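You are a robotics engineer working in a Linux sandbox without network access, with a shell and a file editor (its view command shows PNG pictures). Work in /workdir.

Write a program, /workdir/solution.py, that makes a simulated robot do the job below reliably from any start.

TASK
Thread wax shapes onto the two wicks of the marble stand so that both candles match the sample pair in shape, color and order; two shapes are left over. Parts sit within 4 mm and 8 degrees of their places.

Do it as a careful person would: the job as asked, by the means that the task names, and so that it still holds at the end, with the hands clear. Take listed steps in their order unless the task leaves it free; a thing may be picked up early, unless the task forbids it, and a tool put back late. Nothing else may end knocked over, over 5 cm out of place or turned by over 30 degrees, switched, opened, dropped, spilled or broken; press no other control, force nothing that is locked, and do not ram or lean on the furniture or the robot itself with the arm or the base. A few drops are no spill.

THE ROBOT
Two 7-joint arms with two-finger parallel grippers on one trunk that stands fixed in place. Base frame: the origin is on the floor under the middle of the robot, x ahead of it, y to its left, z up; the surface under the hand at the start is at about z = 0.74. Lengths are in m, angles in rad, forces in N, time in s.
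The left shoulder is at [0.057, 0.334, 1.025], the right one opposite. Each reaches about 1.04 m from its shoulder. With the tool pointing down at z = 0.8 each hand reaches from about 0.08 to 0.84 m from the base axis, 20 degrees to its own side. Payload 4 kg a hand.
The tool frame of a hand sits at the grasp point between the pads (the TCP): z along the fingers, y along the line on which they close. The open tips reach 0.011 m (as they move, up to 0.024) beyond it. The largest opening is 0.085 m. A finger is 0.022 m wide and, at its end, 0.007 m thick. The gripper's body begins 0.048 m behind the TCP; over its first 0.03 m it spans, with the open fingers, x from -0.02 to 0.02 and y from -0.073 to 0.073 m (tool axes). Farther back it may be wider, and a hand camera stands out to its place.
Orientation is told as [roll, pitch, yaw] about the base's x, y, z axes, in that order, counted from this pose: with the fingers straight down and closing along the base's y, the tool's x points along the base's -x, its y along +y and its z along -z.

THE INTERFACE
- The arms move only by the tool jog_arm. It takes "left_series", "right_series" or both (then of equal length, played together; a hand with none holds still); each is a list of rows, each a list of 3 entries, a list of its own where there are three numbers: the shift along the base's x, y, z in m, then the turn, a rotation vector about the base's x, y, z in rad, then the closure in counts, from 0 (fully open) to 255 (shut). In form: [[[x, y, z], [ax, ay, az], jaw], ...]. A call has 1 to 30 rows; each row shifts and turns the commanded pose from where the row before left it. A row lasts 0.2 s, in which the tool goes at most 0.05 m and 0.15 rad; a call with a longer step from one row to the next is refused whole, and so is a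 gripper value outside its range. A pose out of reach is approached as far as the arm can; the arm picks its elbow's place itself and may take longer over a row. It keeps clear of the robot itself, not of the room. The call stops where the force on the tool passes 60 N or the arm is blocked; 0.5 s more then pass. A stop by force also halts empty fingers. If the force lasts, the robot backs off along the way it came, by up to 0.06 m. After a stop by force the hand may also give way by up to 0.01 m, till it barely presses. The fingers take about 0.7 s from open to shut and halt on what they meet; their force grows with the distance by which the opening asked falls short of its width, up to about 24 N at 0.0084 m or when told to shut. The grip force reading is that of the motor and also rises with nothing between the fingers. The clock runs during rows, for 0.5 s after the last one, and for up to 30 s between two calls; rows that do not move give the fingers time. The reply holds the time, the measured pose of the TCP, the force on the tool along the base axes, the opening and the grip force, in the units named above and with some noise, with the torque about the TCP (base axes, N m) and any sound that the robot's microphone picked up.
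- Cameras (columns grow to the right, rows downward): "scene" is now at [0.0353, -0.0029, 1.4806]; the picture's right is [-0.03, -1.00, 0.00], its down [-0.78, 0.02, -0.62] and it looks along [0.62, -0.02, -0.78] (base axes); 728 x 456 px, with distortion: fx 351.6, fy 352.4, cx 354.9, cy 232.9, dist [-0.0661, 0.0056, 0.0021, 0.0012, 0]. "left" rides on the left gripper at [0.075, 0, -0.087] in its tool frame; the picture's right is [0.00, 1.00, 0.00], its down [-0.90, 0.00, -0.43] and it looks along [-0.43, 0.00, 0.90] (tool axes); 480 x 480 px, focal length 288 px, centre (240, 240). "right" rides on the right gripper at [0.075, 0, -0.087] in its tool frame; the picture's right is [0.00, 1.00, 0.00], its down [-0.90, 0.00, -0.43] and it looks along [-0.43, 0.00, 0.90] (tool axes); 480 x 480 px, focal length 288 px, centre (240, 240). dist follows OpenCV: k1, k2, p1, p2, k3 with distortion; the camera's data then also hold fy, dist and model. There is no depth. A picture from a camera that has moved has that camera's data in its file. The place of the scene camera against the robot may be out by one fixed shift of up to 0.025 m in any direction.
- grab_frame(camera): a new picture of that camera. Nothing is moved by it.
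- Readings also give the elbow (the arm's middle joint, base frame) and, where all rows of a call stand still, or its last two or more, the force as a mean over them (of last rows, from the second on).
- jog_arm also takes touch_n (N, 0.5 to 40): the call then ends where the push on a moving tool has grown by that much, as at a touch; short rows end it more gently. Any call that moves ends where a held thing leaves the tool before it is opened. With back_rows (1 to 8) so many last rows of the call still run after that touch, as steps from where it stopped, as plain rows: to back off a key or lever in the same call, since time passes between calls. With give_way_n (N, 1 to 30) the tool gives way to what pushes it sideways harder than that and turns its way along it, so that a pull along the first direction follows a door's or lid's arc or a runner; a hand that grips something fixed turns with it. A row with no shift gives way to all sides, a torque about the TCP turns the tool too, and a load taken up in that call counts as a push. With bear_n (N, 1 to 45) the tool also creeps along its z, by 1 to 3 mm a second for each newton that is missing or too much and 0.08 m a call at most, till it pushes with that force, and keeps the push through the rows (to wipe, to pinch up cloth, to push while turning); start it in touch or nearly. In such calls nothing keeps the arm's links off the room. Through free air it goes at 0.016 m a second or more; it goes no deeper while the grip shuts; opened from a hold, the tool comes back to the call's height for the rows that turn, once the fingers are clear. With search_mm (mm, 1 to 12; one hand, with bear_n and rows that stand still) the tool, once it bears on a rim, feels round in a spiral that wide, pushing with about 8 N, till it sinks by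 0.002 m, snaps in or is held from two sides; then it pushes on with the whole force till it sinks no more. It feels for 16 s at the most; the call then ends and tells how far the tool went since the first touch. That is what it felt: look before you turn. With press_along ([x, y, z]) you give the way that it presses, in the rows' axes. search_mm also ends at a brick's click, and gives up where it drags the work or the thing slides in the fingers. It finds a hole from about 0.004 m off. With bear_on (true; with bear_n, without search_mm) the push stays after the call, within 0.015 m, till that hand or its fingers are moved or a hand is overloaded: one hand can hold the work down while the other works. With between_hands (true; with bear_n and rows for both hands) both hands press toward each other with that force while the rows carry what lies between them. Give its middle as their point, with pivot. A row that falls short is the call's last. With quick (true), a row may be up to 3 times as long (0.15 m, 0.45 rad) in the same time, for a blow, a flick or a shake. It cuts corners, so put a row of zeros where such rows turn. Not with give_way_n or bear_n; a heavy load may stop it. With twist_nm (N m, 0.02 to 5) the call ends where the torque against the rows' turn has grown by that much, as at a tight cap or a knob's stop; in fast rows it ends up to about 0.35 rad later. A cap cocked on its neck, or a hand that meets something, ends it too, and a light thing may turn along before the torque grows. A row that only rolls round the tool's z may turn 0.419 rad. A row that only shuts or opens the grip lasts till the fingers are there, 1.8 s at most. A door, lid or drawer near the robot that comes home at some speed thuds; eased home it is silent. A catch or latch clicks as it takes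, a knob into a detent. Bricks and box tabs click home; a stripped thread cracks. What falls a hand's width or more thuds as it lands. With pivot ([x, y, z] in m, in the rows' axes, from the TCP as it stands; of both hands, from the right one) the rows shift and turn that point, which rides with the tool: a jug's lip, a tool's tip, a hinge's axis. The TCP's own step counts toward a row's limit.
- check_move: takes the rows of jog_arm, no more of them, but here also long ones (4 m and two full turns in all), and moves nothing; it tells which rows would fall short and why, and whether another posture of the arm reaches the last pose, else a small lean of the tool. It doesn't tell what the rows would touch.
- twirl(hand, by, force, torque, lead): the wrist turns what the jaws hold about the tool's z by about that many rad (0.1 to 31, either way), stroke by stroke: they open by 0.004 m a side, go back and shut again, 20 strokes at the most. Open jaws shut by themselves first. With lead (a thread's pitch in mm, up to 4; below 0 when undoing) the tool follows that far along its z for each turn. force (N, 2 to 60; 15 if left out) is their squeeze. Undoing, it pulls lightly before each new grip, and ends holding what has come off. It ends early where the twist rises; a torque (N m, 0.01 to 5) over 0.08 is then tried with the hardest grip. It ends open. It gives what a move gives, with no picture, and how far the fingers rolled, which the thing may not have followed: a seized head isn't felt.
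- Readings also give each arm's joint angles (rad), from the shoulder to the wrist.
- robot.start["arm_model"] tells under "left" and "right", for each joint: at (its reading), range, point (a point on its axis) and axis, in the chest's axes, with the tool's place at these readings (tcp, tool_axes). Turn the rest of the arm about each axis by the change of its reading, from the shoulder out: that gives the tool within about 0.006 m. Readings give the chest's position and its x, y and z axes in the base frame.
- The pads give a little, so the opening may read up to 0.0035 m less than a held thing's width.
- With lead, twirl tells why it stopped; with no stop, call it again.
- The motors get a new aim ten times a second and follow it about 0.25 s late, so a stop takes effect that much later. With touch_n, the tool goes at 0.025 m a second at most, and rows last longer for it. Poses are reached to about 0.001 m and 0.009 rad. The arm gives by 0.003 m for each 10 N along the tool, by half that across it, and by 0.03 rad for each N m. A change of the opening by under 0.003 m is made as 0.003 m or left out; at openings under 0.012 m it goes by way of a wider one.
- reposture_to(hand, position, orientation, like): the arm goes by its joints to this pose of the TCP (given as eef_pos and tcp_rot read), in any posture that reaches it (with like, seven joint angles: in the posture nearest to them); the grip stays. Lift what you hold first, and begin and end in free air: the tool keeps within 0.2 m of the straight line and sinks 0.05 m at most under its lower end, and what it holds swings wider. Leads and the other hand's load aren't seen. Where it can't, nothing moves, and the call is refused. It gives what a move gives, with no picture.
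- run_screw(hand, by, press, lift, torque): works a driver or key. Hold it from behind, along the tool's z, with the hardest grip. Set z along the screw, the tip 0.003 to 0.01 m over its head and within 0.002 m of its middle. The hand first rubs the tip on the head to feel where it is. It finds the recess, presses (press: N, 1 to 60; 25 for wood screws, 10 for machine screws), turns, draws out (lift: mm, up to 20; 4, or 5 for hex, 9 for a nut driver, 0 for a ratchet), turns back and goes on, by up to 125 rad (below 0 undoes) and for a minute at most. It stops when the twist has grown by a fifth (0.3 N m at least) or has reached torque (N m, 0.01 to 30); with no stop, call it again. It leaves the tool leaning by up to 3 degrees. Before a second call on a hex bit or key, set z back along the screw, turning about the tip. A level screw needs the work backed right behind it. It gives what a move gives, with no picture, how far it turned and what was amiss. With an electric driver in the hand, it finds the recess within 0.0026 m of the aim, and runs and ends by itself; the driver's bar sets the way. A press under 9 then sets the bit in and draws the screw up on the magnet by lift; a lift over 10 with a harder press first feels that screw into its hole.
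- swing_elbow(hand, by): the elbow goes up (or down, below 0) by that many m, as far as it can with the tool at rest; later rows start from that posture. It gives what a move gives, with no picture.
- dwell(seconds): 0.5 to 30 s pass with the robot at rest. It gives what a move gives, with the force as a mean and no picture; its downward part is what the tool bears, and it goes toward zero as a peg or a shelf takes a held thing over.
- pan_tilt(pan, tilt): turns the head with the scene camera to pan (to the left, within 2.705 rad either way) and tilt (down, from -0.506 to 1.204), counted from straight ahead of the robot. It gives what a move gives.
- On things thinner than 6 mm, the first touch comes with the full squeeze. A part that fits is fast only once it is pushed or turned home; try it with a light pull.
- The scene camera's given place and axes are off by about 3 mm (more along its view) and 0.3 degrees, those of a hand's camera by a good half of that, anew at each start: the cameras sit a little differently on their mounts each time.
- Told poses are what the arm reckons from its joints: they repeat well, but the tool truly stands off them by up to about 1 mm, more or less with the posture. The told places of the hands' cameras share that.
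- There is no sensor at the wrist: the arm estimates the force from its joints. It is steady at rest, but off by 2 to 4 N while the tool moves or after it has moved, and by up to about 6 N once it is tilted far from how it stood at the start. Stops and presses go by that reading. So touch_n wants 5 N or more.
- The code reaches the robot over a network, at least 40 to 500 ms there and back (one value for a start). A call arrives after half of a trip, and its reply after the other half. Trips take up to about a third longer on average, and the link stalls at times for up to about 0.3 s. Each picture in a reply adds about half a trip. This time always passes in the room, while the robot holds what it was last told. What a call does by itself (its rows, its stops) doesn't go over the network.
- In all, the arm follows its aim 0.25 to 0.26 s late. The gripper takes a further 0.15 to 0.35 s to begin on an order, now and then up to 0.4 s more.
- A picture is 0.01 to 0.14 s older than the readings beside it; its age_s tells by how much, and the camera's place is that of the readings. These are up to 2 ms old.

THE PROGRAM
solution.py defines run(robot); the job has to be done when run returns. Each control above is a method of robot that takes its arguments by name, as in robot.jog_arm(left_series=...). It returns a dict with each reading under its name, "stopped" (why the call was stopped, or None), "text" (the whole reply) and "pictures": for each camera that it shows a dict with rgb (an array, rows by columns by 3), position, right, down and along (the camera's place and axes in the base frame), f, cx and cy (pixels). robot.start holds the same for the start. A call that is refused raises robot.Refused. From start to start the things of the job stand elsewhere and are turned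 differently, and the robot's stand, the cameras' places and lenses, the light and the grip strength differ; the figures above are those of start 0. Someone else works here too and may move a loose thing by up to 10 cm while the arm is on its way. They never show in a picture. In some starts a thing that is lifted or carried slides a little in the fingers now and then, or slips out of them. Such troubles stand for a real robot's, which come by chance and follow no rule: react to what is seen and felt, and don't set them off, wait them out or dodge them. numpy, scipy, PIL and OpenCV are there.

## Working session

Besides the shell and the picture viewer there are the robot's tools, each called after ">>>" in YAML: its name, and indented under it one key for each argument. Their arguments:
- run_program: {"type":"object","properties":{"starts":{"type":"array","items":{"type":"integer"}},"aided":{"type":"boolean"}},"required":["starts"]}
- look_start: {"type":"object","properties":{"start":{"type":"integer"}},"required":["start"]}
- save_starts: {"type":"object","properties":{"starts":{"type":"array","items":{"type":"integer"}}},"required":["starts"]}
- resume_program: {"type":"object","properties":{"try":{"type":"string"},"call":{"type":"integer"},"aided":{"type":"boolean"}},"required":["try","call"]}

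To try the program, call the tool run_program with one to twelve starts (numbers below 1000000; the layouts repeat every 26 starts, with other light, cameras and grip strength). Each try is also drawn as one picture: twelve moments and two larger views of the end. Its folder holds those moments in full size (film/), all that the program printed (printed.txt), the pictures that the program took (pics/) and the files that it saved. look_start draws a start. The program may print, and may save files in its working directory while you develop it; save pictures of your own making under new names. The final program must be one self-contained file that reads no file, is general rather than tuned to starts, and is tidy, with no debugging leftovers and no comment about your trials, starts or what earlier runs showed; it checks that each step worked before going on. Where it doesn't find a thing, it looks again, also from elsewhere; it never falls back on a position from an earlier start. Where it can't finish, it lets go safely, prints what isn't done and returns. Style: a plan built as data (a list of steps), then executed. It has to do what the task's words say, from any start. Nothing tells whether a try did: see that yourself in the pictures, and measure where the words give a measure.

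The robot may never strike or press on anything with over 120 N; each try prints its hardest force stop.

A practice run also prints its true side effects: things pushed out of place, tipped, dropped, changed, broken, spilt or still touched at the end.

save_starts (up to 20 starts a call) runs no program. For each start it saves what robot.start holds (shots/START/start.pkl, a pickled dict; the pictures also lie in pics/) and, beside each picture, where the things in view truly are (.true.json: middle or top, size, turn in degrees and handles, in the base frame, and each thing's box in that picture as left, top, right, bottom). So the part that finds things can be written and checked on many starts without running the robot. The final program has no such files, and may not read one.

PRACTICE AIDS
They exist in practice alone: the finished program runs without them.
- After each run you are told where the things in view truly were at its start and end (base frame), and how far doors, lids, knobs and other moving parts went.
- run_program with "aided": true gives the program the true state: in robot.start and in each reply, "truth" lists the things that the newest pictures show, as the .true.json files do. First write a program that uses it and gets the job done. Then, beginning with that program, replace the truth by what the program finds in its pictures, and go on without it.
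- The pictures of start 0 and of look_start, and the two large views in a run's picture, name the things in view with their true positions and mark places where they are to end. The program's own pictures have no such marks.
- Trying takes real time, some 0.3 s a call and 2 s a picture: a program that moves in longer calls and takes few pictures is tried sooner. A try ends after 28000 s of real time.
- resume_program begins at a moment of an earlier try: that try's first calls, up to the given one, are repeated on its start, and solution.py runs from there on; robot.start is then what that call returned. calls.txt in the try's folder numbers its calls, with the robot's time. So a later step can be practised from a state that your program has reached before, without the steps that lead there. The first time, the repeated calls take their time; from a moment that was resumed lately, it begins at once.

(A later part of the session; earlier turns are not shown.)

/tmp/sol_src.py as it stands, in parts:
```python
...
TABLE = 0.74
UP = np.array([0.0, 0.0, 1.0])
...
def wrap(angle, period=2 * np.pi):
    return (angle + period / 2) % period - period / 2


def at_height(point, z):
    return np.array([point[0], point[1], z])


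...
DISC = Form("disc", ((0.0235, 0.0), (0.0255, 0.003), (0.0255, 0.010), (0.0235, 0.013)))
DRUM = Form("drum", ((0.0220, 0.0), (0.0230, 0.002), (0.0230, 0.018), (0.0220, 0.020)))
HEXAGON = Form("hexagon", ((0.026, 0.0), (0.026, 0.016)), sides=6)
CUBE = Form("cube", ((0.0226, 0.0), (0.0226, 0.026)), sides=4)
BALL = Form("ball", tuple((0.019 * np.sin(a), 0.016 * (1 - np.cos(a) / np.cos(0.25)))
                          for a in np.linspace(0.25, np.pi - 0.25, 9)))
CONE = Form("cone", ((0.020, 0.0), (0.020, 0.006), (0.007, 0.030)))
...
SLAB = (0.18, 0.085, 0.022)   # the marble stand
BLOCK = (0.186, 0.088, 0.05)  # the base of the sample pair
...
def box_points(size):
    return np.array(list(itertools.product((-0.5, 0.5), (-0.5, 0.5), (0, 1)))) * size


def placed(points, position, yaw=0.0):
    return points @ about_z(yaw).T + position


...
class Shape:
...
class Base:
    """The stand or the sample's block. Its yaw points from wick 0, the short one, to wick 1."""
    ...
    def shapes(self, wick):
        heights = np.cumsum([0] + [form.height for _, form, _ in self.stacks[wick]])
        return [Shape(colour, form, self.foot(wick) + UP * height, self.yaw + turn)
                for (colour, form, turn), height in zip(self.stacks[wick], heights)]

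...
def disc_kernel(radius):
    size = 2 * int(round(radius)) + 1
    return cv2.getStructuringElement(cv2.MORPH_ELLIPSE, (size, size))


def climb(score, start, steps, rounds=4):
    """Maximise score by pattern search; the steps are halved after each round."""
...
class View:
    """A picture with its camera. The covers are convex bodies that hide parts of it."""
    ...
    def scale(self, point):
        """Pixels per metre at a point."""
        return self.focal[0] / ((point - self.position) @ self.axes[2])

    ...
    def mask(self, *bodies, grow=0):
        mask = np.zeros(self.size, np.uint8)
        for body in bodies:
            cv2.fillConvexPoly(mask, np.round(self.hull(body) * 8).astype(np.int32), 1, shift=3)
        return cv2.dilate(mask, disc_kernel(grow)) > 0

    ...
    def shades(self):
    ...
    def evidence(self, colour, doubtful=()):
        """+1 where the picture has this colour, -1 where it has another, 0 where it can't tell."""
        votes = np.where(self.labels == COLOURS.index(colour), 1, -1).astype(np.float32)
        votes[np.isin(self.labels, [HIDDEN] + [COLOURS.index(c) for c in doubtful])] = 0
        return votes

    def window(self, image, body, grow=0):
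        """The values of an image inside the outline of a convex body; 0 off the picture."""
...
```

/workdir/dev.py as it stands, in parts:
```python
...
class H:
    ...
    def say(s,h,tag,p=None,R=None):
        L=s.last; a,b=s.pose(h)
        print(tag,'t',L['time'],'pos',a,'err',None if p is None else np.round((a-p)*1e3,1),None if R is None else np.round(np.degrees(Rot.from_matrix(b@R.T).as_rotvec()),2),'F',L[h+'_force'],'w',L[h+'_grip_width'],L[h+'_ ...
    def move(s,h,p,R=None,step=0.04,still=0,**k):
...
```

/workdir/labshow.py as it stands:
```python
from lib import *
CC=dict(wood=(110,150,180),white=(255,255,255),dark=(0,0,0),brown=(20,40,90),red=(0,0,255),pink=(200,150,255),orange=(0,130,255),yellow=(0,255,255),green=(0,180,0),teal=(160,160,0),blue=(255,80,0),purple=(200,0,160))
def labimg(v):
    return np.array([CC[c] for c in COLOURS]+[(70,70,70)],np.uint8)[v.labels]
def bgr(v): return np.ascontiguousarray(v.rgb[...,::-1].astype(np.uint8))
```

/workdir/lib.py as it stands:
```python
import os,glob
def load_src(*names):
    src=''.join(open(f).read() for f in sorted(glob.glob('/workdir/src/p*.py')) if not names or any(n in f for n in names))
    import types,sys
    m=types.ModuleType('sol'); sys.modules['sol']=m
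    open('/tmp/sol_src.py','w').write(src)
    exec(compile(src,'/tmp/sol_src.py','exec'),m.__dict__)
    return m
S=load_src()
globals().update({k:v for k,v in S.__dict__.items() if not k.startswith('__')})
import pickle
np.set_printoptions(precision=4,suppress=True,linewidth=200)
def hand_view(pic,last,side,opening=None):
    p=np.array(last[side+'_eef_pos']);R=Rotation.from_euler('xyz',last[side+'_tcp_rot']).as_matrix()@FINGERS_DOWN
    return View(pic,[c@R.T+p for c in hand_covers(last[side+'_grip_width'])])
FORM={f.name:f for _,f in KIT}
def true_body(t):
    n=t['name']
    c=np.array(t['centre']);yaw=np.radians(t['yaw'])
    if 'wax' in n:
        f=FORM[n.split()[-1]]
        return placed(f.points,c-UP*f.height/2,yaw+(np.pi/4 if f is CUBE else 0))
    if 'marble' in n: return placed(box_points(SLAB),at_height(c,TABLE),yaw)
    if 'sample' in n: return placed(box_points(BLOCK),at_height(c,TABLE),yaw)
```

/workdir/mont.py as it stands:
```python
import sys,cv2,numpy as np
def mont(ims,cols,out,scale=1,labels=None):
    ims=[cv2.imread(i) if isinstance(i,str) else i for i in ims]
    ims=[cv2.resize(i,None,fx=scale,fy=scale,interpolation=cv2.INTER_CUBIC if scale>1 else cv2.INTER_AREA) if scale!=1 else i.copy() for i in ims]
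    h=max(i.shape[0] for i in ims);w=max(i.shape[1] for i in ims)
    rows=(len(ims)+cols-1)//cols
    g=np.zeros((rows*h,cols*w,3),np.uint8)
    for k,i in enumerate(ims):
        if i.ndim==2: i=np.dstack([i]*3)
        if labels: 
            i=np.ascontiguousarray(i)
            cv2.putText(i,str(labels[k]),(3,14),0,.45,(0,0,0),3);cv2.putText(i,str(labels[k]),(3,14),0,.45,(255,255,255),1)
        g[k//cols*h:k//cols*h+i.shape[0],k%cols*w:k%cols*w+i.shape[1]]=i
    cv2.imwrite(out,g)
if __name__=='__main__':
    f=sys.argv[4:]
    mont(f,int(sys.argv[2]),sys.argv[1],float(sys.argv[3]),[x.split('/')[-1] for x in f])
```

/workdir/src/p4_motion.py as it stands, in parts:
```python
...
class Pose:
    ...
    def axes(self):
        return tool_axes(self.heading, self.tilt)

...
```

>>> run_program:
  starts: [0,1,3,4,5,7,8,9,10,11,12,13]
  aided: true

```text
start 0: the program ran to its end; ended at 410 s after 308 calls; force stops 0; side effects: none; picture: runs/009_start0/film.png
truly, at the start (base frame, m): marble candle stand middle [0.634, 0.123, 0.819], turned -61.0 degrees; teal wax drum middle [0.672, -0.341, 0.75], turned -27.0 degrees; white wax disc middle [0.771, 0.177, 0.747], turned 179.0 degrees; pink wax ball middle [0.747, -0.05, 0.756], turned 2.0 degrees; yellow wax hexagon middle [0.765, -0.245, 0.748], turned 175.0 degrees; purple wax disc middle [0.528, -0.381, 0.747], turned -20.0 degrees; red wax cone middle [0.469, 0.014, 0.755], turned -78.0 degrees; blue wax hexagon middle [0.588, -0.1, 0.748], turned 143.0 degrees; orange wax cube middle [0.662, 0.347, 0.753], turned -21.0 degrees; green wax ball middle [0.748, 0.398, 0.756], turned -165.0 degrees; white wax cone middle [0.5, 0.186, 0.755], turned 33.0 degrees; red wax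 drum middle [0.521, 0.273, 0.75], turned -29.0 degrees; yellow wax ball middle [0.616, -0.188, 0.756], turned -64.0 degrees
truly, at the end (base frame, m): marble candle stand middle [0.634, 0.123, 0.819], turned -61.0 degrees; teal wax drum middle [0.611, 0.163, 0.772], turned 5.0 degrees; white wax disc middle [0.612, 0.162, 0.788], turned 180.0 degrees; pink wax ball middle [0.613, 0.162, 0.811], turned 19.0 degrees; yellow wax hexagon middle [0.612, 0.162, 0.835], turned 179.0 degrees; purple wax disc middle [0.612, 0.162, 0.849], turned 70.0 degrees; red wax cone middle [0.611, 0.162, 0.871], turned -90.0 degrees; blue wax hexagon middle [0.656, 0.084, 0.77], turned 119.0 degrees; orange wax cube middle [0.657, 0.084, 0.791], turned -61.0 degrees; green wax ball middle [0.656, 0.083, 0.82], turned 178.0 degrees; white wax cone middle [0.657, 0.084, 0.851], turned 19.0 degrees; carousel leaflet middle [0.84, 0.571, 0.873], turned 180.0 degrees; fall candle middle [0.857, -0.59, 0.824], turned -85.0 degrees; red wax drum middle [0.521, 0.273, 0.75], turned -29.0 degrees
  MOVED blue wax hexagon [ 0.588 -0.1    0.74 ] [ 0.628 -0.064  0.74 ] 0 call 22 close
orange cube l w0.0319 lift0 short-1 err [1 0 0] yaw-0 
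time 409.5

start 1: the program ran to its end; ended at 398 s after 296 calls; force stops 0; side effects: none; picture: runs/009_start1/film.png
truly, at the start (base frame, m): marble candle stand middle [0.659, -0.048, 0.819], turned -45.0 degrees; teal wax drum middle [0.603, 0.128, 0.75], turned 74.0 degrees; white wax disc middle [0.752, 0.244, 0.747], turned 147.0 degrees; pink wax ball middle [0.751, -0.357, 0.756], turned -159.0 degrees; yellow wax hexagon middle [0.469, -0.351, 0.748], turned -32.0 degrees; purple wax disc middle [0.609, -0.269, 0.747], turned -135.0 degrees; red wax cone middle [0.493, -0.204, 0.755], turned -124.0 degrees; blue wax hexagon middle [0.61, 0.207, 0.748], turned 62.0 degrees; orange wax cube middle [0.81, 0.349, 0.753], turned -144.0 degrees; green wax ball middle [0.572, 0.353, 0.756], turned 32.0 degrees; white wax cone middle [0.468, 0.154, 0.755], turned 115.0 degrees; yellow wax ball middle [0.616, -0.188, 0.756], turned -64.0 degrees; red wax drum middle [0.521, 0.273, 0.75], turned -29.0 degrees
truly, at the end (base frame, m): marble candle stand middle [0.659, -0.048, 0.819], turned -45.0 degrees; teal wax drum middle [0.626, -0.017, 0.772], turned 56.0 degrees; white wax disc middle [0.627, -0.015, 0.788], turned 114.0 degrees; pink wax ball middle [0.627, -0.017, 0.811], turned -138.0 degrees; yellow wax hexagon middle [0.627, -0.016, 0.835], turned 15.0 degrees; purple wax disc middle [0.628, -0.016, 0.849], turned -116.0 degrees; red wax cone middle [0.627, -0.016, 0.871], turned -105.0 degrees; blue wax hexagon middle [0.691, -0.08, 0.77], turned 75.0 degrees; orange wax cube middle [0.792, 0.363, 0.756], turned -104.0 degrees; green wax ball middle [0.691, -0.08, 0.794], turned 15.0 degrees; white wax cone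 middle [0.69, -0.08, 0.825], turned 106.0 degrees; carousel leaflet middle [0.84, 0.571, 0.873], turned 180.0 degrees; fall candle middle [0.857, -0.59, 0.824], turned -85.0 degrees; red wax drum middle [0.521, 0.273, 0.75], turned -29.0 degrees
blue hexagon r w0.0452 lift1 short1 err [0 0 0] yaw0 ('SLID', [([0, 1, -1], 3), ([0, 0, -1], 3), ([0, 0, -1], 3)])
  SETBACK orange cube call 87 stopped in row 5 (left hand): the held thing left the tool; the commanded pose is now the  [0.8148 0.3483 0.8906] 0.02 []
   now [0.792 0.363 0.743] 90
LYING orange cube [0.792 0.363 0.743] 90
time 397.5

start 3: the program ran to its end; ended at 539 s after 308 calls; force stops 0; side effects: none; picture: runs/009_start3/film.png
truly, at the start (base frame, m): marble candle stand middle [0.636, 0.007, 0.819], turned -180.0 degrees; teal wax drum middle [0.732, -0.317, 0.75], turned -148.0 degrees; white wax disc middle [0.779, 0.094, 0.747], turned -130.0 degrees; pink wax ball middle [0.463, -0.183, 0.756], turned -89.0 degrees; yellow wax hexagon middle [0.518, -0.379, 0.748], turned -180.0 degrees; purple wax disc middle [0.475, 0.039, 0.747], turned -135.0 degrees; red wax cone middle [0.744, -0.081, 0.755], turned -176.0 degrees; blue wax hexagon middle [0.585, 0.12, 0.748], turned 173.0 degrees; orange wax cube middle [0.636, 0.407, 0.753], turned 158.0 degrees; green wax ball middle [0.689, 0.135, 0.756], turned 23.0 degrees; white wax cone middle [0.542, -0.113, 0.755], turned -78.0 degrees; red wax drum middle [0.521, 0.273, 0.75], turned -29.0 degrees; yellow wax ball middle [0.616, -0.188, 0.756], turned -64.0 degrees
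truly, at the end (base frame, m): marble candle stand middle [0.636, 0.007, 0.819], turned -180.0 degrees; teal wax drum middle [0.681, 0.007, 0.772], turned -82.0 degrees; white wax disc middle [0.682, 0.007, 0.788], turned -171.0 degrees; pink wax ball middle [0.681, 0.007, 0.811], turned -97.0 degrees; yellow wax hexagon middle [0.681, 0.007, 0.835], turned -180.0 degrees; purple wax disc middle [0.681, 0.007, 0.849], turned -151.0 degrees; red wax cone middle [0.681, 0.006, 0.871], turned -170.0 degrees; blue wax hexagon middle [0.591, 0.007, 0.77], turned 180.0 degrees; orange wax cube middle [0.59, 0.006, 0.791], turned 90.0 degrees; green wax ball middle [0.59, 0.006, 0.82], turned 6.0 degrees; white wax cone middle [0.591, 0.007, 0.851], turned -92.0 degrees; carousel leaflet middle [0.84, 0.571, 0.873], turned 180.0 degrees; fall candle middle [0.857, -0.59, 0.824], turned -85.0 degrees; red wax drum middle [0.521, 0.273, 0.75], turned -29.0 degrees
teal drum r w0.0340 lift21 short-0 err [  57 -413  -22] yaw0 ('SLID', [([-255, -219, -204], 0), ([-257, -115, -203], 0), ([-585, -371, -172], 0)])
green ball l w0.0376 lift0 short-1 err [-1  0  0] yaw0 ('SLID', [([-1, 0, 1], 3), ([-1, 0, 0], 2), ([-1, 0, 1], 2)])
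yellow hexagon r w0.0451 lift0 short0 err [0 0 0] yaw-0 ('SLID', [([0, 0, 0], 0), ([1, 0, -1], 4), ([1, 0, -1], 4)])
time 537.9

start 4: the program ran to its end; ended at 476 s after 304 calls; force stops 0; side effects: none; picture: runs/009_start4/film.png
truly, at the start (base frame, m): marble candle stand middle [0.519, 0.003, 0.819], turned -5.0 degrees; teal wax drum middle [0.541, -0.228, 0.75], turned 52.0 degrees; white wax disc middle [0.717, 0.159, 0.747], turned 164.0 degrees; pink wax ball middle [0.553, -0.398, 0.756], turned -141.0 degrees; yellow wax hexagon middle [0.753, 0.037, 0.748], turned -7.0 degrees; purple wax disc middle [0.667, -0.088, 0.747], turned -178.0 degrees; red wax cone middle [0.538, -0.102, 0.755], turned 56.0 degrees; blue wax hexagon middle [0.426, 0.227, 0.748], turned -137.0 degrees; orange wax cube middle [0.669, 0.067, 0.753], turned 21.0 degrees; green wax ball middle [0.644, 0.25, 0.756], turned 120.0 degrees; white wax cone middle [0.511, 0.106, 0.755], turned -144.0 degrees; yellow wax ball middle [0.616, -0.188, 0.756], turned -64.0 degrees; red wax drum middle [0.521, 0.273, 0.75], turned -29.0 degrees
truly, at the end (base frame, m): marble candle stand middle [0.519, 0.003, 0.819], turned -5.0 degrees; teal wax drum middle [0.474, 0.006, 0.772], turned 126.0 degrees; white wax disc middle [0.475, 0.007, 0.788], turned 126.0 degrees; pink wax ball middle [0.473, 0.007, 0.811], turned -75.0 degrees; yellow wax hexagon middle [0.474, 0.008, 0.835], turned -5.0 degrees; purple wax disc middle [0.475, 0.007, 0.849], turned -165.0 degrees; red wax cone middle [0.474, 0.007, 0.871], turned 86.0 degrees; blue wax hexagon middle [0.564, -0.001, 0.77], turned -125.0 degrees; orange wax cube middle [0.563, -0.001, 0.791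], turned -5.0 degrees; green wax ball middle [0.564, 0.0, 0.82], turned 61.0 degrees; white wax cone middle [0.565, -0.001, 0.851], turned -125.0 degrees; carousel leaflet middle [0.84, 0.571, 0.873], turned 180.0 degrees; fall candle middle [0.857, -0.59, 0.824], turned -85.0 degrees; red wax drum middle [0.521, 0.273, 0.75], turned -29.0 degrees
blue hexagon r w0.0452 lift1 short1 err [0 0 0] yaw-0 ('SLID', [([-1, 0, -2], 4), ([0, 0, -1], 4), ([0, 1, -2], 4)])
orange cube l w0.0320 lift0 short-1 err [-1  0  0] yaw0 
time 476.1

start 5: the program ran to its end; ended at 399 s after 293 calls; force stops 0; side effects: none; picture: runs/009_start5/film.png
truly, at the start (base frame, m): marble candle stand middle [0.552, 0.031, 0.819], turned 77.0 degrees; teal wax drum middle [0.7, -0.17, 0.75], turned -147.0 degrees; white wax disc middle [0.753, -0.07, 0.747], turned -40.0 degrees; pink wax ball middle [0.66, 0.022, 0.756], turned -92.0 degrees; yellow wax hexagon middle [0.647, -0.28, 0.748], turned -58.0 degrees; purple wax disc middle [0.43, -0.068, 0.747], turned -55.0 degrees; red wax cone middle [0.565, -0.347, 0.755], turned 127.0 degrees; blue wax hexagon middle [0.637, 0.179, 0.748], turned -8.0 degrees; orange wax cube middle [0.618, 0.375, 0.753], turned 157.0 degrees; green wax ball middle [0.439, 0.266, 0.756], turned 66.0 degrees; white wax cone middle [0.507, 0.192, 0.755], turned -24.0 degrees; red wax drum middle [0.521, 0.273, 0.75], turned -29.0 degrees; yellow wax ball middle [0.616, -0.188, 0.756], turned -64.0 degrees; sample candle pair middle [0.817, 0.204, 0.834], turned -103.0 degrees
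truly, at the end (base frame, m): marble candle stand middle [0.552, 0.031, 0.819], turned 77.0 degrees; teal wax drum middle [0.542, -0.013, 0.772], turned -125.0 degrees; white wax disc middle [0.542, -0.013, 0.788], turned -22.0 degrees; pink wax ball middle [0.543, -0.013, 0.811], turned -105.0 degrees; yellow wax hexagon middle [0.543, -0.013, 0.835], turned -43.0 degrees; purple wax disc middle [0.542, -0.013, 0.849], turned -42.0 degrees; red wax cone middle [0.543, -0.012, 0.871], turned -155.0 degrees; blue wax hexagon middle [0.562, 0.075, 0.77], turned 17.0 degrees; orange wax cube middle [0.561, 0.075, 0.791], turned 77.0 degrees; green wax ball middle [0.562, 0.075, 0.82], turned 28.0 degrees; white wax cone middle [0.562, 0.075, 0.851], turned -33.0 degrees; carousel leaflet middle [0.84, 0.571, 0.873], turned 180.0 degrees; fall candle middle [0.857, -0.59, 0.824], turned -85.0 degrees; red wax drum middle [0.521, 0.273, 0.75], turned -29.0 degrees
red cone r w0.0400 lift0 short2 err [1 1 0] yaw0 ('SLID', [([0, 0, -3], 1), ([0, 0, -3], 1), ([1, 0, -3], 1)])
time 399.2

start 7: the program ran to its end; ended at 438 s after 302 calls; force stops 0; side effects: none; picture: runs/009_start7/film.png
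truly, at the start (base frame, m): marble candle stand middle [0.683, -0.043, 0.819], turned -24.0 degrees; teal wax drum middle [0.516, -0.103, 0.75], turned -41.0 degrees; white wax disc middle [0.616, 0.335, 0.747], turned -119.0 degrees; pink wax ball middle [0.709, -0.381, 0.756], turned 121.0 degrees; yellow wax hexagon middle [0.564, -0.382, 0.748], turned -88.0 degrees; purple wax disc middle [0.462, -0.211, 0.747], turned 162.0 degrees; red wax cone middle [0.553, 0.125, 0.755], turned 174.0 degrees; blue wax hexagon middle [0.628, 0.219, 0.748], turned -167.0 degrees; orange wax cube middle [0.879, 0.292, 0.753], turned 137.0 degrees; green wax ball middle [0.505, -0.008, 0.756], turned -23.0 degrees; white wax cone middle [0.612, 0.08, 0.755], turned 97.0 degrees; red wax drum middle [0.521, 0.273, 0.75], turned -29.0 degrees; yellow wax ball middle [0.616, -0.188, 0.756], turned -64.0 degrees
truly, at the end (base frame, m): marble candle stand middle [0.683, -0.043, 0.819], turned -24.0 degrees; teal wax drum middle [0.641, -0.024, 0.772], turned -9.0 degrees; white wax disc middle [0.641, -0.024, 0.788], turned -154.0 degrees; pink wax ball middle [0.642, -0.025, 0.811], turned 154.0 degrees; yellow wax hexagon middle [0.643, -0.025, 0.835], turned -24.0 degrees; purple wax disc middle [0.643, -0.024, 0.849], turned -174.0 degrees; red wax cone middle [0.642, -0.025, 0.871], turned 146.0 degrees; blue wax hexagon middle [0.724, -0.062, 0.77], turned -145.0 degrees; orange wax cube middle [0.879, 0.292, 0.753], turned 137.0 degrees; green wax ball middle [0.724, -0.061, 0.794], turned -3.0 degrees; white wax cone middle [0.725, -0.062, 0.825], turned 142.0 degrees; carousel leaflet middle [0.84, 0.571, 0.873], turned 180.0 degrees; fall candle middle [0.857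, -0.59, 0.824], turned -85.0 degrees; red wax drum middle [0.521, 0.273, 0.75], turned -29.0 degrees
  SETBACK blue hexagon call 37 the right hand doesn't reach its place [ 0.8356 -0.3378  0.9526] 0.0333 []
   now [0.592 0.169 0.74 ] 0
no grip orange cube
time 437.5

start 8: the program ran to its end; ended at 415 s after 292 calls; force stops 0; side effects: none; picture: runs/009_start8/film.png
truly, at the start (base frame, m): marble candle stand middle [0.698, -0.075, 0.819], turned 90.0 degrees; teal wax drum middle [0.57, -0.407, 0.75], turned -133.0 degrees; white wax disc middle [0.841, 0.142, 0.747], turned -18.0 degrees; pink wax ball middle [0.826, -0.174, 0.756], turned -90.0 degrees; yellow wax hexagon middle [0.762, -0.311, 0.748], turned -159.0 degrees; purple wax disc middle [0.568, -0.205, 0.747], turned 167.0 degrees; red wax cone middle [0.568, -0.043, 0.755], turned -16.0 degrees; blue wax hexagon middle [0.663, 0.097, 0.748], turned -73.0 degrees; orange wax cube middle [0.751, 0.242, 0.753], turned -61.0 degrees; green wax ball middle [0.584, 0.075, 0.756], turned -76.0 degrees; white wax cone middle [0.606, -0.127, 0.755], turned 115.0 degrees; yellow wax ball middle [0.716, -0.238, 0.756], turned -64.0 degrees; red wax drum middle [0.621, 0.223, 0.75], turned -29.0 degrees
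truly, at the end (base frame, m): marble candle stand middle [0.698, -0.075, 0.819], turned 90.0 degrees; teal wax drum middle [0.698, -0.12, 0.772], turned -109.0 degrees; white wax disc middle [0.698, -0.12, 0.788], turned -30.0 degrees; pink wax ball middle [0.826, -0.174, 0.756], turned -90.0 degrees; yellow wax hexagon middle [0.698, -0.12, 0.803], turned 150.0 degrees; purple wax disc middle [0.699, -0.12, 0.817], turned 150.0 degrees; red wax cone middle [0.698, -0.12, 0.839], turned -30.0 degrees; blue wax hexagon middle [0.698, -0.03, 0.77], turned -90.0 degrees; orange wax cube middle [0.699, -0.03, 0.791], turned -90.0 degrees; green wax ball middle [0.697, -0.031, 0.82], turned -81.0 degrees; white wax cone middle [0.697, -0.031, 0.851], turned 120.0 degrees; carousel leaflet middle [0.94, 0.521, 0.873], turned 180.0 degrees; yellow wax ball middle [0.716, -0.238, 0.756], turned -64.0 degrees
teal drum r w0.0340 lift21 short-0 err [ -79 -256  -22] yaw0 ('SLID', [([-143, -278, -203], 0), ([-143, -179, -203], 0), ([-305, -392, -171], 0)])
no grip pink ball
yellow hexagon r w0.0452 lift0 short-1 err [0 0 0] yaw0 ('SLID', [([-1, -2, 0], 1), ([-1, -2, 0], 1), ([-1, -2, 0], 1)])
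purple disc r w0.0508 lift0 short0 err [ 1  0 -1] yaw0 ('SLID', [([1, -1, -2], 0), ([0, 0, -2], 0), ([0, 0, -1], 0)])
time 415.2

start 9: the program ran to its end; ended at 407 s after 264 calls; force stops 0; side effects: sc green ball on the floor; picture: runs/009_start9/film.png
truly, at the start (base frame, m): marble candle stand middle [0.652, -0.084, 0.819], turned 94.0 degrees; teal wax drum middle [0.64, -0.347, 0.75], turned -49.0 degrees; white wax disc middle [0.75, 0.335, 0.747], turned 154.0 degrees; pink wax ball middle [0.804, -0.117, 0.756], turned 56.0 degrees; yellow wax hexagon middle [0.542, -0.353, 0.748], turned -71.0 degrees; purple wax disc middle [0.743, -0.282, 0.747], turned 63.0 degrees; red wax cone middle [0.695, 0.112, 0.755], turned -153.0 degrees; blue wax hexagon middle [0.557, -0.101, 0.748], turned 102.0 degrees; orange wax cube middle [0.64, 0.317, 0.753], turned 176.0 degrees; green wax ball middle [0.581, 0.134, 0.756], turned -101.0 degrees; white wax cone middle [0.799, 0.0, 0.755], turned -107.0 degrees; red wax drum middle [0.571, 0.223, 0.75], turned -29.0 degrees; yellow wax ball middle [0.666, -0.238, 0.756], turned -64.0 degrees
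truly, at the end (base frame, m): marble candle stand middle [0.652, -0.084, 0.819], turned 94.0 degrees; teal wax drum middle [0.656, -0.128, 0.772], turned -40.0 degrees; white wax disc middle [0.655, -0.13, 0.788], turned 174.0 degrees; pink wax ball middle [0.804, -0.117, 0.756], turned 56.0 degrees; yellow wax hexagon middle [0.655, -0.129, 0.803], turned -26.0 degrees; purple wax disc middle [0.655, -0.128, 0.817], turned 71.0 degrees; red wax cone middle [0.655, -0.129, 0.839], turned -177.0 degrees; blue wax hexagon middle [0.649, -0.039, 0.77], turned 94.0 degrees; orange wax cube middle [0.649, -0.04, 0.791], turned 94.0 degrees; green wax ball middle [0.19, 0.192, 0.019], turned -97.0 degrees; white wax cone middle [0.799, 0.0, 0.755], turned -107.0 degrees; carousel leaflet middle [0.89, 0.521, 0.873], turned 180.0 degrees; fall candle middle [0.907, -0.64, 0.824], turned -85.0 degrees; yellow wax ball middle [0.666, -0.238, 0.756], turned -64.0 degrees
  SETBACK white disc call 112 the left hand was stopped in row 7 (left hand): the held thing left the tool; the commande [0.6653 0.1151 0.969 ] 0.0387 ['heard: thud']
  MOVED red wax cone [0.695 0.112 0.74 ] [0.698 0.089 0.74 ] 0 call 114 lost
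   now [0.689  0.151  0.7405] 0
no grip pink ball
  SETBACK green ball call 156 stopped in row 7 (left hand): the held thing left the tool; the commanded pose is now the  [0.5756 0.1358 0.9651] 0.0265 ['heard: thud']
   now [0.566 0.133 0.74 ] 0
  SETBACK green ball call 174 stopped in row 6 (left hand): the held thing left the tool; the commanded pose is now the  [0.5611 0.1343 0.9277] 0.0265 []
   now [0.19  0.192 0.003] 101
LYING green ball [0.19  0.192 0.003] 101
no grip white cone
time 406.7

start 10: the program ran to its end; ended at 515 s after 337 calls; force stops 0; side effects: none; picture: runs/009_start10/film.png
truly, at the start (base frame, m): marble candle stand middle [0.573, 0.087, 0.819], turned 158.0 degrees; teal wax drum middle [0.561, -0.266, 0.75], turned 134.0 degrees; white wax disc middle [0.682, 0.243, 0.747], turned 174.0 degrees; pink wax ball middle [0.767, -0.045, 0.756], turned -65.0 degrees; yellow wax hexagon middle [0.711, -0.313, 0.748], turned 139.0 degrees; purple wax disc middle [0.535, -0.353, 0.747], turned -31.0 degrees; red wax cone middle [0.516, -0.034, 0.755], turned -147.0 degrees; blue wax hexagon middle [0.793, 0.272, 0.748], turned 26.0 degrees; orange wax cube middle [0.63, 0.318, 0.753], turned 75.0 degrees; green wax ball middle [0.768, 0.081, 0.756], turned -62.0 degrees; white wax cone middle [0.585, -0.055, 0.755], turned 167.0 degrees; red wax drum middle [0.521, 0.273, 0.75], turned -29.0 degrees; yellow wax ball middle [0.616, -0.188, 0.756], turned -64.0 degrees
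truly, at the end (base frame, m): marble candle stand middle [0.573, 0.087, 0.819], turned 158.0 degrees; teal wax drum middle [0.614, 0.071, 0.772], turned 121.0 degrees; white wax disc middle [0.614, 0.07, 0.788], turned 98.0 degrees; pink wax ball middle [0.615, 0.071, 0.811], turned -53.0 degrees; yellow wax hexagon middle [0.615, 0.07, 0.835], turned 158.0 degrees; purple wax disc middle [0.615, 0.07, 0.849], turned -32.0 degrees; red wax cone middle [0.615, 0.07, 0.871], turned -142.0 degrees; blue wax hexagon middle [0.53, 0.104, 0.77], turned -22.0 degrees; orange wax cube middle [0.531, 0.104, 0.791], turned -22.0 degrees; green wax ball middle [0.531, 0.103, 0.82], turned -81.0 degrees; white wax cone middle [0.531, 0.104, 0.851], turned -158.0 degrees; carousel leaflet middle [0.84, 0.571, 0.873], turned 180.0 degrees; fall candle middle [0.857, -0.59, 0.824], turned -85.0 degrees; red wax drum middle [0.521, 0.273, 0.75], turned -29.0 degrees
  SETBACK teal drum call 56 the right hand was stopped in row 7 (right hand): the held thing left the tool; the comman [ 0.5329 -0.0469  0.9692] 0.0344 ['heard: thud']
   now [ 0.536 -0.109  0.74 ] 0
  SETBACK orange cube call 102 stopped in row 5 (left hand): the held thing left the tool; the commanded pose is now the  [0.6256 0.3151 0.9056] 0.02 []
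   now [0.638 0.322 0.74 ] 0
yellow hexagon r w0.0448 lift0 short3S err [0 0 0] yaw0 ('SLID', [([0, 0, 0], 0), ([0, 0, 0], 1), ([0, 0, -3], 3)])
time 514.5

start 11: the program ran to its end; ended at 393 s after 291 calls; force stops 0; side effects: none; picture: runs/009_start11/film.png
truly, at the start (base frame, m): marble candle stand middle [0.579, -0.23, 0.819], turned -91.0 degrees; teal wax drum middle [0.694, -0.41, 0.75], turned -9.0 degrees; white wax disc middle [0.7, -0.136, 0.747], turned -171.0 degrees; pink wax ball middle [0.72, -0.065, 0.756], turned -110.0 degrees; yellow wax hexagon middle [0.492, -0.248, 0.748], turned 175.0 degrees; purple wax disc middle [0.779, -0.369, 0.747], turned 147.0 degrees; red wax cone middle [0.545, -0.04, 0.755], turned 7.0 degrees; blue wax hexagon middle [0.678, 0.013, 0.748], turned 157.0 degrees; orange wax cube middle [0.569, 0.13, 0.753], turned 82.0 degrees; green wax ball middle [0.648, 0.099, 0.756], turned 138.0 degrees; white wax cone middle [0.752, 0.337, 0.755], turned -145.0 degrees; red wax drum middle [0.571, 0.223, 0.75], turned -29.0 degrees; yellow wax ball middle [0.666, -0.238, 0.756], turned -64.0 degrees
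truly, at the end (base frame, m): marble candle stand middle [0.579, -0.23, 0.819], turned -91.0 degrees; teal wax drum middle [0.58, -0.186, 0.772], turned 29.0 degrees; white wax disc middle [0.581, -0.185, 0.788], turned -155.0 degrees; pink wax ball middle [0.581, -0.185, 0.811], turned -118.0 degrees; yellow wax hexagon middle [0.58, -0.186, 0.835], turned 149.0 degrees; purple wax disc middle [0.58, -0.185, 0.849], turned 168.0 degrees; red wax cone middle [0.579, -0.185, 0.871], turned -1.0 degrees; blue wax hexagon middle [0.579, -0.275, 0.77], turned 149.0 degrees; orange wax cube middle [0.578, -0.275, 0.791], turned 94.0 degrees; green wax ball middle [0.578, -0.276, 0.82], turned 129.0 degrees; white wax cone middle [0.578, -0.276, 0.851], turned 160.0 degrees; carousel leaflet middle [0.89, 0.521, 0.873], turned 180.0 degrees; fall candle middle [0.907, -0.64, 0.824], turned -85.0 degrees; yellow wax ball middle [0.666, -0.238, 0.756], turned -64.0 degrees
blue hexagon r w0.0452 lift1 short4S err [1 0 0] yaw-0 ('SLID', [([0, 1, -2], 2), ([0, 1, -5], 4), ([1, 0, -4], 4)])
orange cube r w0.0320 lift0 short100S err [0 0 0] yaw5 ('SLID', [([0, 0, -2], 4), ([-1, 0, -2], 4), ([0, -1, -3], 8)])
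white disc r w0.0508 lift1 short-0 err [1 0 1] yaw0 ('SLID', [([-1, -1, 0], 1), ([-2, 0, -1], 1), ([-2, -1, -1], 1)])
time 392.7

start 12: the program ran to its end; ended at 468 s after 311 calls; force stops 0; side effects: none; picture: runs/009_start12/film.png
truly, at the start (base frame, m): marble candle stand middle [0.625, 0.008, 0.819], turned -80.0 degrees; teal wax drum middle [0.764, -0.169, 0.75], turned -25.0 degrees; white wax disc middle [0.674, 0.268, 0.747], turned -121.0 degrees; pink wax ball middle [0.543, -0.159, 0.756], turned -107.0 degrees; yellow wax hexagon middle [0.474, -0.275, 0.748], turned 178.0 degrees; purple wax disc middle [0.632, -0.374, 0.747], turned -135.0 degrees; red wax cone middle [0.48, 0.042, 0.755], turned -149.0 degrees; blue wax hexagon middle [0.507, -0.054, 0.748], turned -135.0 degrees; orange wax cube middle [0.758, 0.159, 0.753], turned 138.0 degrees; green wax ball middle [0.793, 0.381, 0.756], turned -166.0 degrees; white wax cone middle [0.758, -0.045, 0.755], turned 134.0 degrees; red wax drum middle [0.521, 0.273, 0.75], turned -29.0 degrees; yellow wax ball middle [0.616, -0.188, 0.756], turned -64.0 degrees
truly, at the end (base frame, m): marble candle stand middle [0.625, 0.008, 0.819], turned -80.0 degrees; teal wax drum middle [0.617, 0.052, 0.772], turned -8.0 degrees; white wax disc middle [0.617, 0.052, 0.788], turned -140.0 degrees; pink wax ball middle [0.617, 0.053, 0.811], turned -71.0 degrees; yellow wax hexagon middle [0.617, 0.052, 0.835], turned 160.0 degrees; purple wax disc middle [0.616, 0.052, 0.849], turned -100.0 degrees; red wax cone middle [0.617, 0.052, 0.871], turned -160.0 degrees; blue wax hexagon middle [0.633, -0.037, 0.77], turned -140.0 degrees; orange wax cube middle [0.633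, -0.037, 0.791], turned 100.0 degrees; green wax ball middle [0.633, -0.036, 0.82], turned 172.0 degrees; white wax cone middle [0.633, -0.036, 0.851], turned 119.0 degrees; carousel leaflet middle [0.84, 0.571, 0.873], turned 180.0 degrees; fall candle middle [0.857, -0.59, 0.824], turned -85.0 degrees; red wax drum middle [0.521, 0.273, 0.75], turned -29.0 degrees
orange cube l w0.0320 lift0 short-1 err [ 0 -1  0] yaw0 
yellow hexagon l w0.0452 lift0 short-1 err [0 0 0] yaw0 ('SLID', [([-1, -2, -1], 0), ([0, -1, -1], 0), ([-1, -1, -1], 0)])
white cone r w0.0400 lift0 short-0 err [0 0 0] yaw0 ('SLID', [([2, 0, 1], 1), ([1, -1, 0], 0), ([1, -1, 0], 1)])
time 467.3

start 13: the program ran to its end; ended at 458 s after 344 calls; force stops 0; side effects: none; picture: runs/009_start13/film.png
truly, at the start (base frame, m): marble candle stand middle [0.73, -0.148, 0.819], turned 84.0 degrees; teal wax drum middle [0.626, -0.277, 0.75], turned -117.0 degrees; white wax disc middle [0.593, -0.052, 0.747], turned -123.0 degrees; pink wax ball middle [0.432, -0.165, 0.756], turned 143.0 degrees; yellow wax hexagon middle [0.547, 0.088, 0.748], turned 11.0 degrees; purple wax disc middle [0.501, -0.243, 0.747], turned 47.0 degrees; red wax cone middle [0.579, -0.363, 0.755], turned 159.0 degrees; blue wax hexagon middle [0.672, 0.176, 0.748], turned -122.0 degrees; orange wax cube middle [0.726, -0.005, 0.753], turned -27.0 degrees; green wax ball middle [0.778, 0.097, 0.756], turned -66.0 degrees; white wax cone middle [0.579, 0.352, 0.755], turned -121.0 degrees; yellow wax ball middle [0.616, -0.188, 0.756], turned -64.0 degrees; red wax drum middle [0.521, 0.273, 0.75], turned -29.0 degrees
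truly, at the end (base frame, m): marble candle stand middle [0.73, -0.148, 0.819], turned 84.0 degrees; teal wax drum middle [0.725, -0.192, 0.772], turned -115.0 degrees; white wax disc middle [0.726, -0.193, 0.788], turned -135.0 degrees; pink wax ball middle [0.725, -0.192, 0.811], turned 160.0 degrees; yellow wax hexagon middle [0.725, -0.193, 0.835], turned -36.0 degrees; purple wax disc middle [0.726, -0.193, 0.849], turned 3.0 degrees; red wax cone middle [0.726, -0.192, 0.871], turned 155.0 degrees; blue wax hexagon middle [0.735, -0.104, 0.77], turned -96.0 degrees; orange wax cube middle [0.735, -0.103, 0.791], turned -6.0 degrees; green wax ball middle [0.734, -0.104, 0.82], turned -87.0 degrees; white wax cone middle [0.735, -0.103, 0.851], turned -136.0 degrees; carousel leaflet middle [0.84, 0.571, 0.873], turned 180.0 degrees; fall candle middle [0.857, -0.59, 0.824], turned -85.0 degrees; red wax drum middle [0.521, 0.273, 0.75], turned -29.0 degrees
yellow hexagon r w0.0333 lift0 short23S err [-227  328  -87] yaw-18 ('SLID', [([-179, 184, -204], 0), ([-179, 285, -204], 0), ([-437, 588, -171], 0)])
purple disc r w0.0500 lift0 short5 err [1 0 0] yaw0 ('SLID', [([0, -1, -1], 0), ([0, 0, -1], 1), ([0, 0, -6], 2)])
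time 458.2
```

```bash
cd /workdir && cat > logs.py <<'E'
from lib import *
from functools import lru_cache
@lru_cache(2)
def load(d): return pickle.load(open(d+'/log2.pkl','rb'))
def dirs(*pre): return sorted(sum([glob.glob(f'/workdir/runs/{p}_start*') for p in (pre or ('008','009'))],[]),key=lambda d:(d.split('/')[-1][:3],int(d.split('start')[1])))
def view(l): return View(l['pic']) if l['cam']=='scene' else hand_view(l['pic'],l['last'],l['cam'])
def tname(l): return f"{l['info']['colour']} wax {l['info']['form']}"
def T_(l): return {t['name']:t for t in l['truth']}
def tshape(t):
    n=t['name'];f=FORM[n.split()[-1]]
    return Shape(n.split()[0],f,np.array(t['centre'])-UP*f.height/2,np.radians(t['yaw'])+(np.pi/4 if f is CUBE else 0))
def crop(v,uv,r,s=1):
    M=np.array([[s,0,-(uv[0]-r)*s+(s-1)/2],[0,s,-(uv[1]-r)*s+(s-1)/2]],float)
    return cv2.warpAffine(np.ascontiguousarray(v.rgb[...,::-1]).astype(np.uint8),M,(int(2*r*s),int(2*r*s)),flags=cv2.INTER_CUBIC)
def name(d): return d.split('/')[-1].replace('_start',':')
E
python - <<'E'
from logs import *
from mont import mont
ims=[];labs=[]
for d in dirs():
    log,calls=load(d)
    for i,l in enumerate(log):
        if l['tag']=='gripped':
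            a=T_(log[i-1]).get(tname(l));b=T_(l).get(tname(l))
            if not b or np.linalg.norm(np.subtract(a['centre'],b['centre']))>.004: print(name(d),tname(l),a['centre'],b and b['centre'],l['last'][l['cam']+'_grip_width'],l['last'][l['cam']+'_grasp_force'])
        if l['tag']=='over':
            t=T_(l).get(tname(l))
            if t and t['tilt']>=3 and t['centre'][2]>.85:
                for k in(i-3,i-1,i):
                    ims.append(crop(view(log[k]),(240,307),75,1.6));labs.append(f"{name(d)} {log[k]['tag']} {T_(log[k])[tname(l)]['tilt']}")
mont(ims,6,'v/a.png',1,labs)
E
```

```text
009:3 teal wax drum [0.732, -0.317, 0.75] [0.738, -0.406, 0.75] 0.034 0.0
009:7 blue wax hexagon [0.628, 0.219, 0.748] [0.592, 0.169, 0.748] 0.0333 0.0
009:8 teal wax drum [0.57, -0.407, 0.75] [0.619, -0.376, 0.75] 0.034 0.0
009:13 yellow wax hexagon [0.547, 0.088, 0.748] [0.498, 0.135, 0.748] 0.0333 0.1
```

View /workdir/v/a.png

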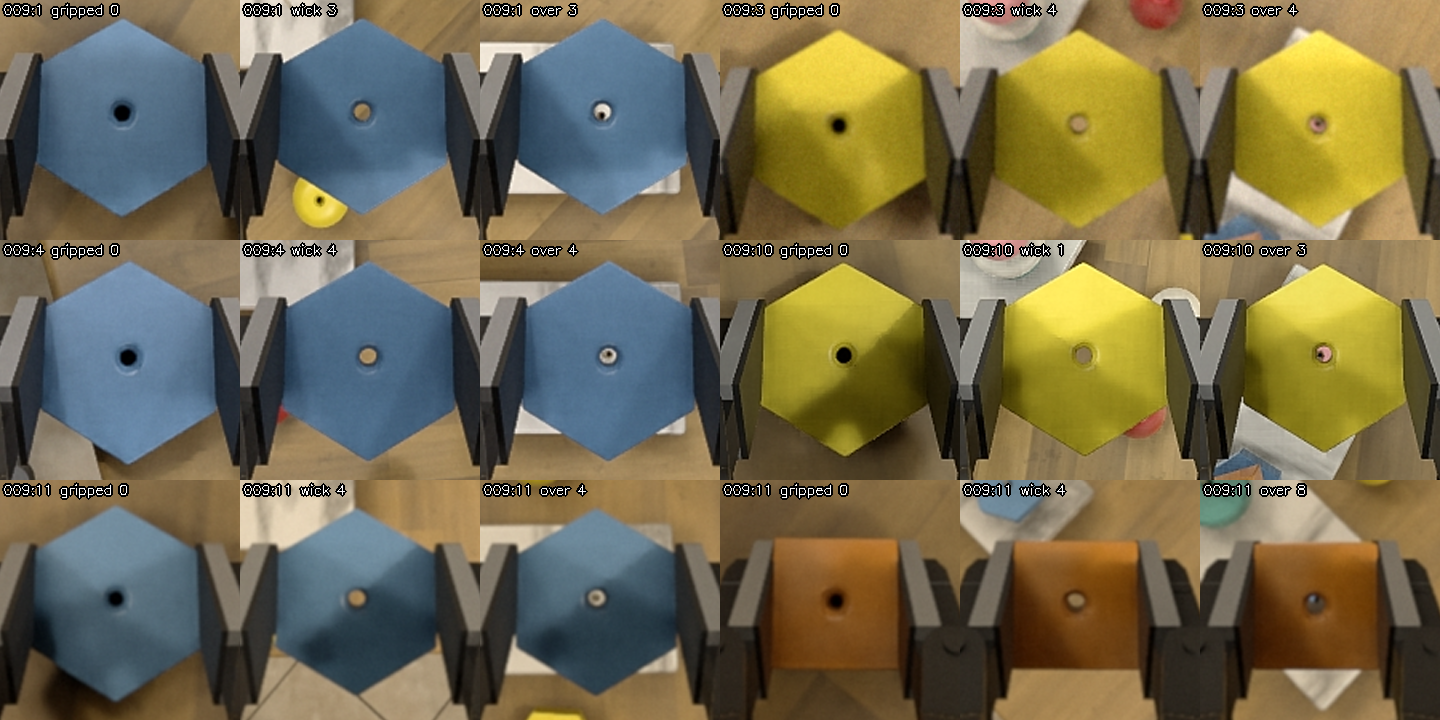

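```bash
cd /workdir && cat > samples.py <<'E'
from logs import *
import sys
rng=np.random.default_rng(0)
SEQ=([('blue',HEXAGON,0),('orange',CUBE,np.pi/4),('green',BALL,0),('white',CONE,0)],[('teal',DRUM,0),('white',DISC,0),('pink',BALL,0),('yellow',HEXAGON,0),('purple',DISC,0),('red',CONE,0)])
def tbase(t): return Base(SLAB if 'marble' in t['name'] else BLOCK,at_height(t['centre'],TABLE),wrap(np.radians(t['yaw'])+np.pi),([],[]) if 'marble' in t['name'] else SEQ)
def label_image(v,T,scene=False):
    lab=np.full(v.size,'',dtype='U8')
    G=np.stack(np.meshgrid(np.arange(.5,.79,.01),np.arange(-.39,.40,.01),[TABLE]),-1).reshape(-1,3)
    G=G[(G-v.position)@v.axes[2]>0.05]
    if len(G)>3: lab[v.mask(G)]='wood'
    items=[]
    for n,t in T.items():
        if 'wax' in n:
            if 8<t['tilt']<172: items.append(('',placed(box_points((.06,.06,.06)),np.array(t['centre'])-UP*.03)))
            else: items.append((n.split()[0],tshape(t).body))
        elif 'marble' in n:
            b=tbase(t);items.append(('white',b.body))
        elif 'sample' in n:
            b=tbase(t);items.append(('brown',b.body));items+=[(s.colour,s.body) for w in(0,1) for s in b.shapes(w)]
    for c,b in sorted(items,key=lambda i:i[1][:,2].max() if len(i[1])>8 or i[0] in('orange','') else 0):
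        if ((b-v.position)@v.axes[2]).min()<0.02: continue
        k=2 if scene else int(np.clip(v.scale(b.mean(0))*0.003,2,7))
        m=v.mask(b); lab[v.mask(b,grow=k)]=''
        lab[cv2.erode(m.astype(np.uint8),disc_kernel(k-scene))>0]=c
        if c not in('','brown') and len(b)>8 or c=='orange':
            top=b.mean(0);top[2]=b[:,2].max();lab[v.mask(placed(box_points((.009,.009,.0001)),top),grow=1-scene)]=''
    fingers=cv2.erode(v.covered.astype(np.uint8),disc_kernel(30))>0
    lab[v.covered]=''; lab[fingers&(v.rgb.max(-1)<70)]='dark'
    lab[(lab=='brown')&(v.shades[...,0]<-0.03)]=''
    return lab
def scene_fix(v,T):
    ev=[(v.evidence(n.split()[0]),tshape(t).body) for n,t in T.items() if 'wax' in n and t['centre'][2]<.76]
    p0=v.position.copy()
    def score(d):
        v.position=p0+d;return sum(v.window(e,b).mean() for e,b in ev)
    G=[np.array([x,y,0]) for x in np.arange(-.024,.025,.008) for y in np.arange(-.024,.025,.008)]
    d,s=climb(score,max(G,key=score),(.004,.004,.008),3);v.position=p0+d;return d,s/len(ev)
def collect(v,T,scene,out,group,key):
    lab=label_image(v,T,scene)
    for c in set(lab.ravel())-{''}:
        x=v.shades[lab==c]
        k=min(len(x),800 if c=='wood' else 150)
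        out.append((group,str(c),x[rng.choice(len(x),k,replace=False)],key))
if __name__=='__main__':
    out=[]
    for d in dirs(*sys.argv[2:]):
        log,calls=load(d);T={}
        first={}
        for l in log[:6][::-1]: first.update(T_(l))
        for i,l in enumerate(log):
            T.update(T_(l))
            if l['cam']=='scene':
                if i==0:
                    v=view(l);print(name(d),scene_fix(v,{**first,**T}));collect(v,{**first,**T},True,out,'scene',(name(d),i))
            elif l['tag'] in('sample','stand','hover','close','verify') or l['tag']=='wick' and i%2:
                collect(view(l),{**first,**T},False,out,l['tag'],(name(d),i))
    pickle.dump(out,open(sys.argv[1],'wb'))
E
rm samples0.pkl; time python samples.py samples1.pkl 008 009
python - <<'E'
import pickle,numpy as np,cv2
out=pickle.load(open('/workdir/samples1.pkl','rb'))
from labshow import CC
def plot(ax,ay,lims):
    im=np.full((750,750,3),120,np.uint8)
    for g,c,x,k in out:
        if len(x)<15: continue
        for p in x[:6 if c!='wood' else 20]:
            u=int((p[ax]-lims[0])/(lims[1]-lims[0])*750);v=int(750-(p[ay]-lims[2])/(lims[3]-lims[2])*750)
            cv2.circle(im,(u,v),1,CC[c],-1)
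    return im
cv2.imwrite('/workdir/v/a.png',np.hstack([plot(0,1,(-.8,1.1,-.9,1.5)),plot(0,2,(-.8,1.1,-2,1))]))
E
```

```text
008:2 (array([-0.007, -0.002,  0.008]), np.float32(0.6868046))
008:21 (array([-0.003,  0.008,  0.004]), np.float32(0.65586054))
009:0 (array([0.004, 0.011, 0.008]), np.float32(0.7009447))
009:1 (array([-0.006,  0.008,  0.004]), np.float32(0.60936946))
009:3 (array([-0.008, -0.01 ,  0.008]), np.float32(0.60089034))
009:4 (array([-0.011, -0.006,  0.008]), np.float32(0.6905888))
009:5 (array([-0.002,  0.   ,  0.   ]), np.float32(0.69634265))
009:7 (array([-0.012,  0.003,  0.008]), np.float32(0.64784557))
009:8 (array([0.012, 0.015, 0.004]), np.float32(0.5871442))
009:9 (array([-0.011,  0.002,  0.008]), np.float32(0.6034009))
009:10 (array([ 0.006, -0.006,  0.006]), np.float32(0.6671358))
009:11 (array([-0.001,  0.006,  0.008]), np.float32(0.5839511))
009:12 (array([-0.014,  0.006,  0.012]), np.float32(0.6767568))
009:13 (array([ 0.005, -0.006,  0.01 ]), np.float32(0.63525444))
real	1m24.082s
user	1m23.072s
sys	0m0.944s
```

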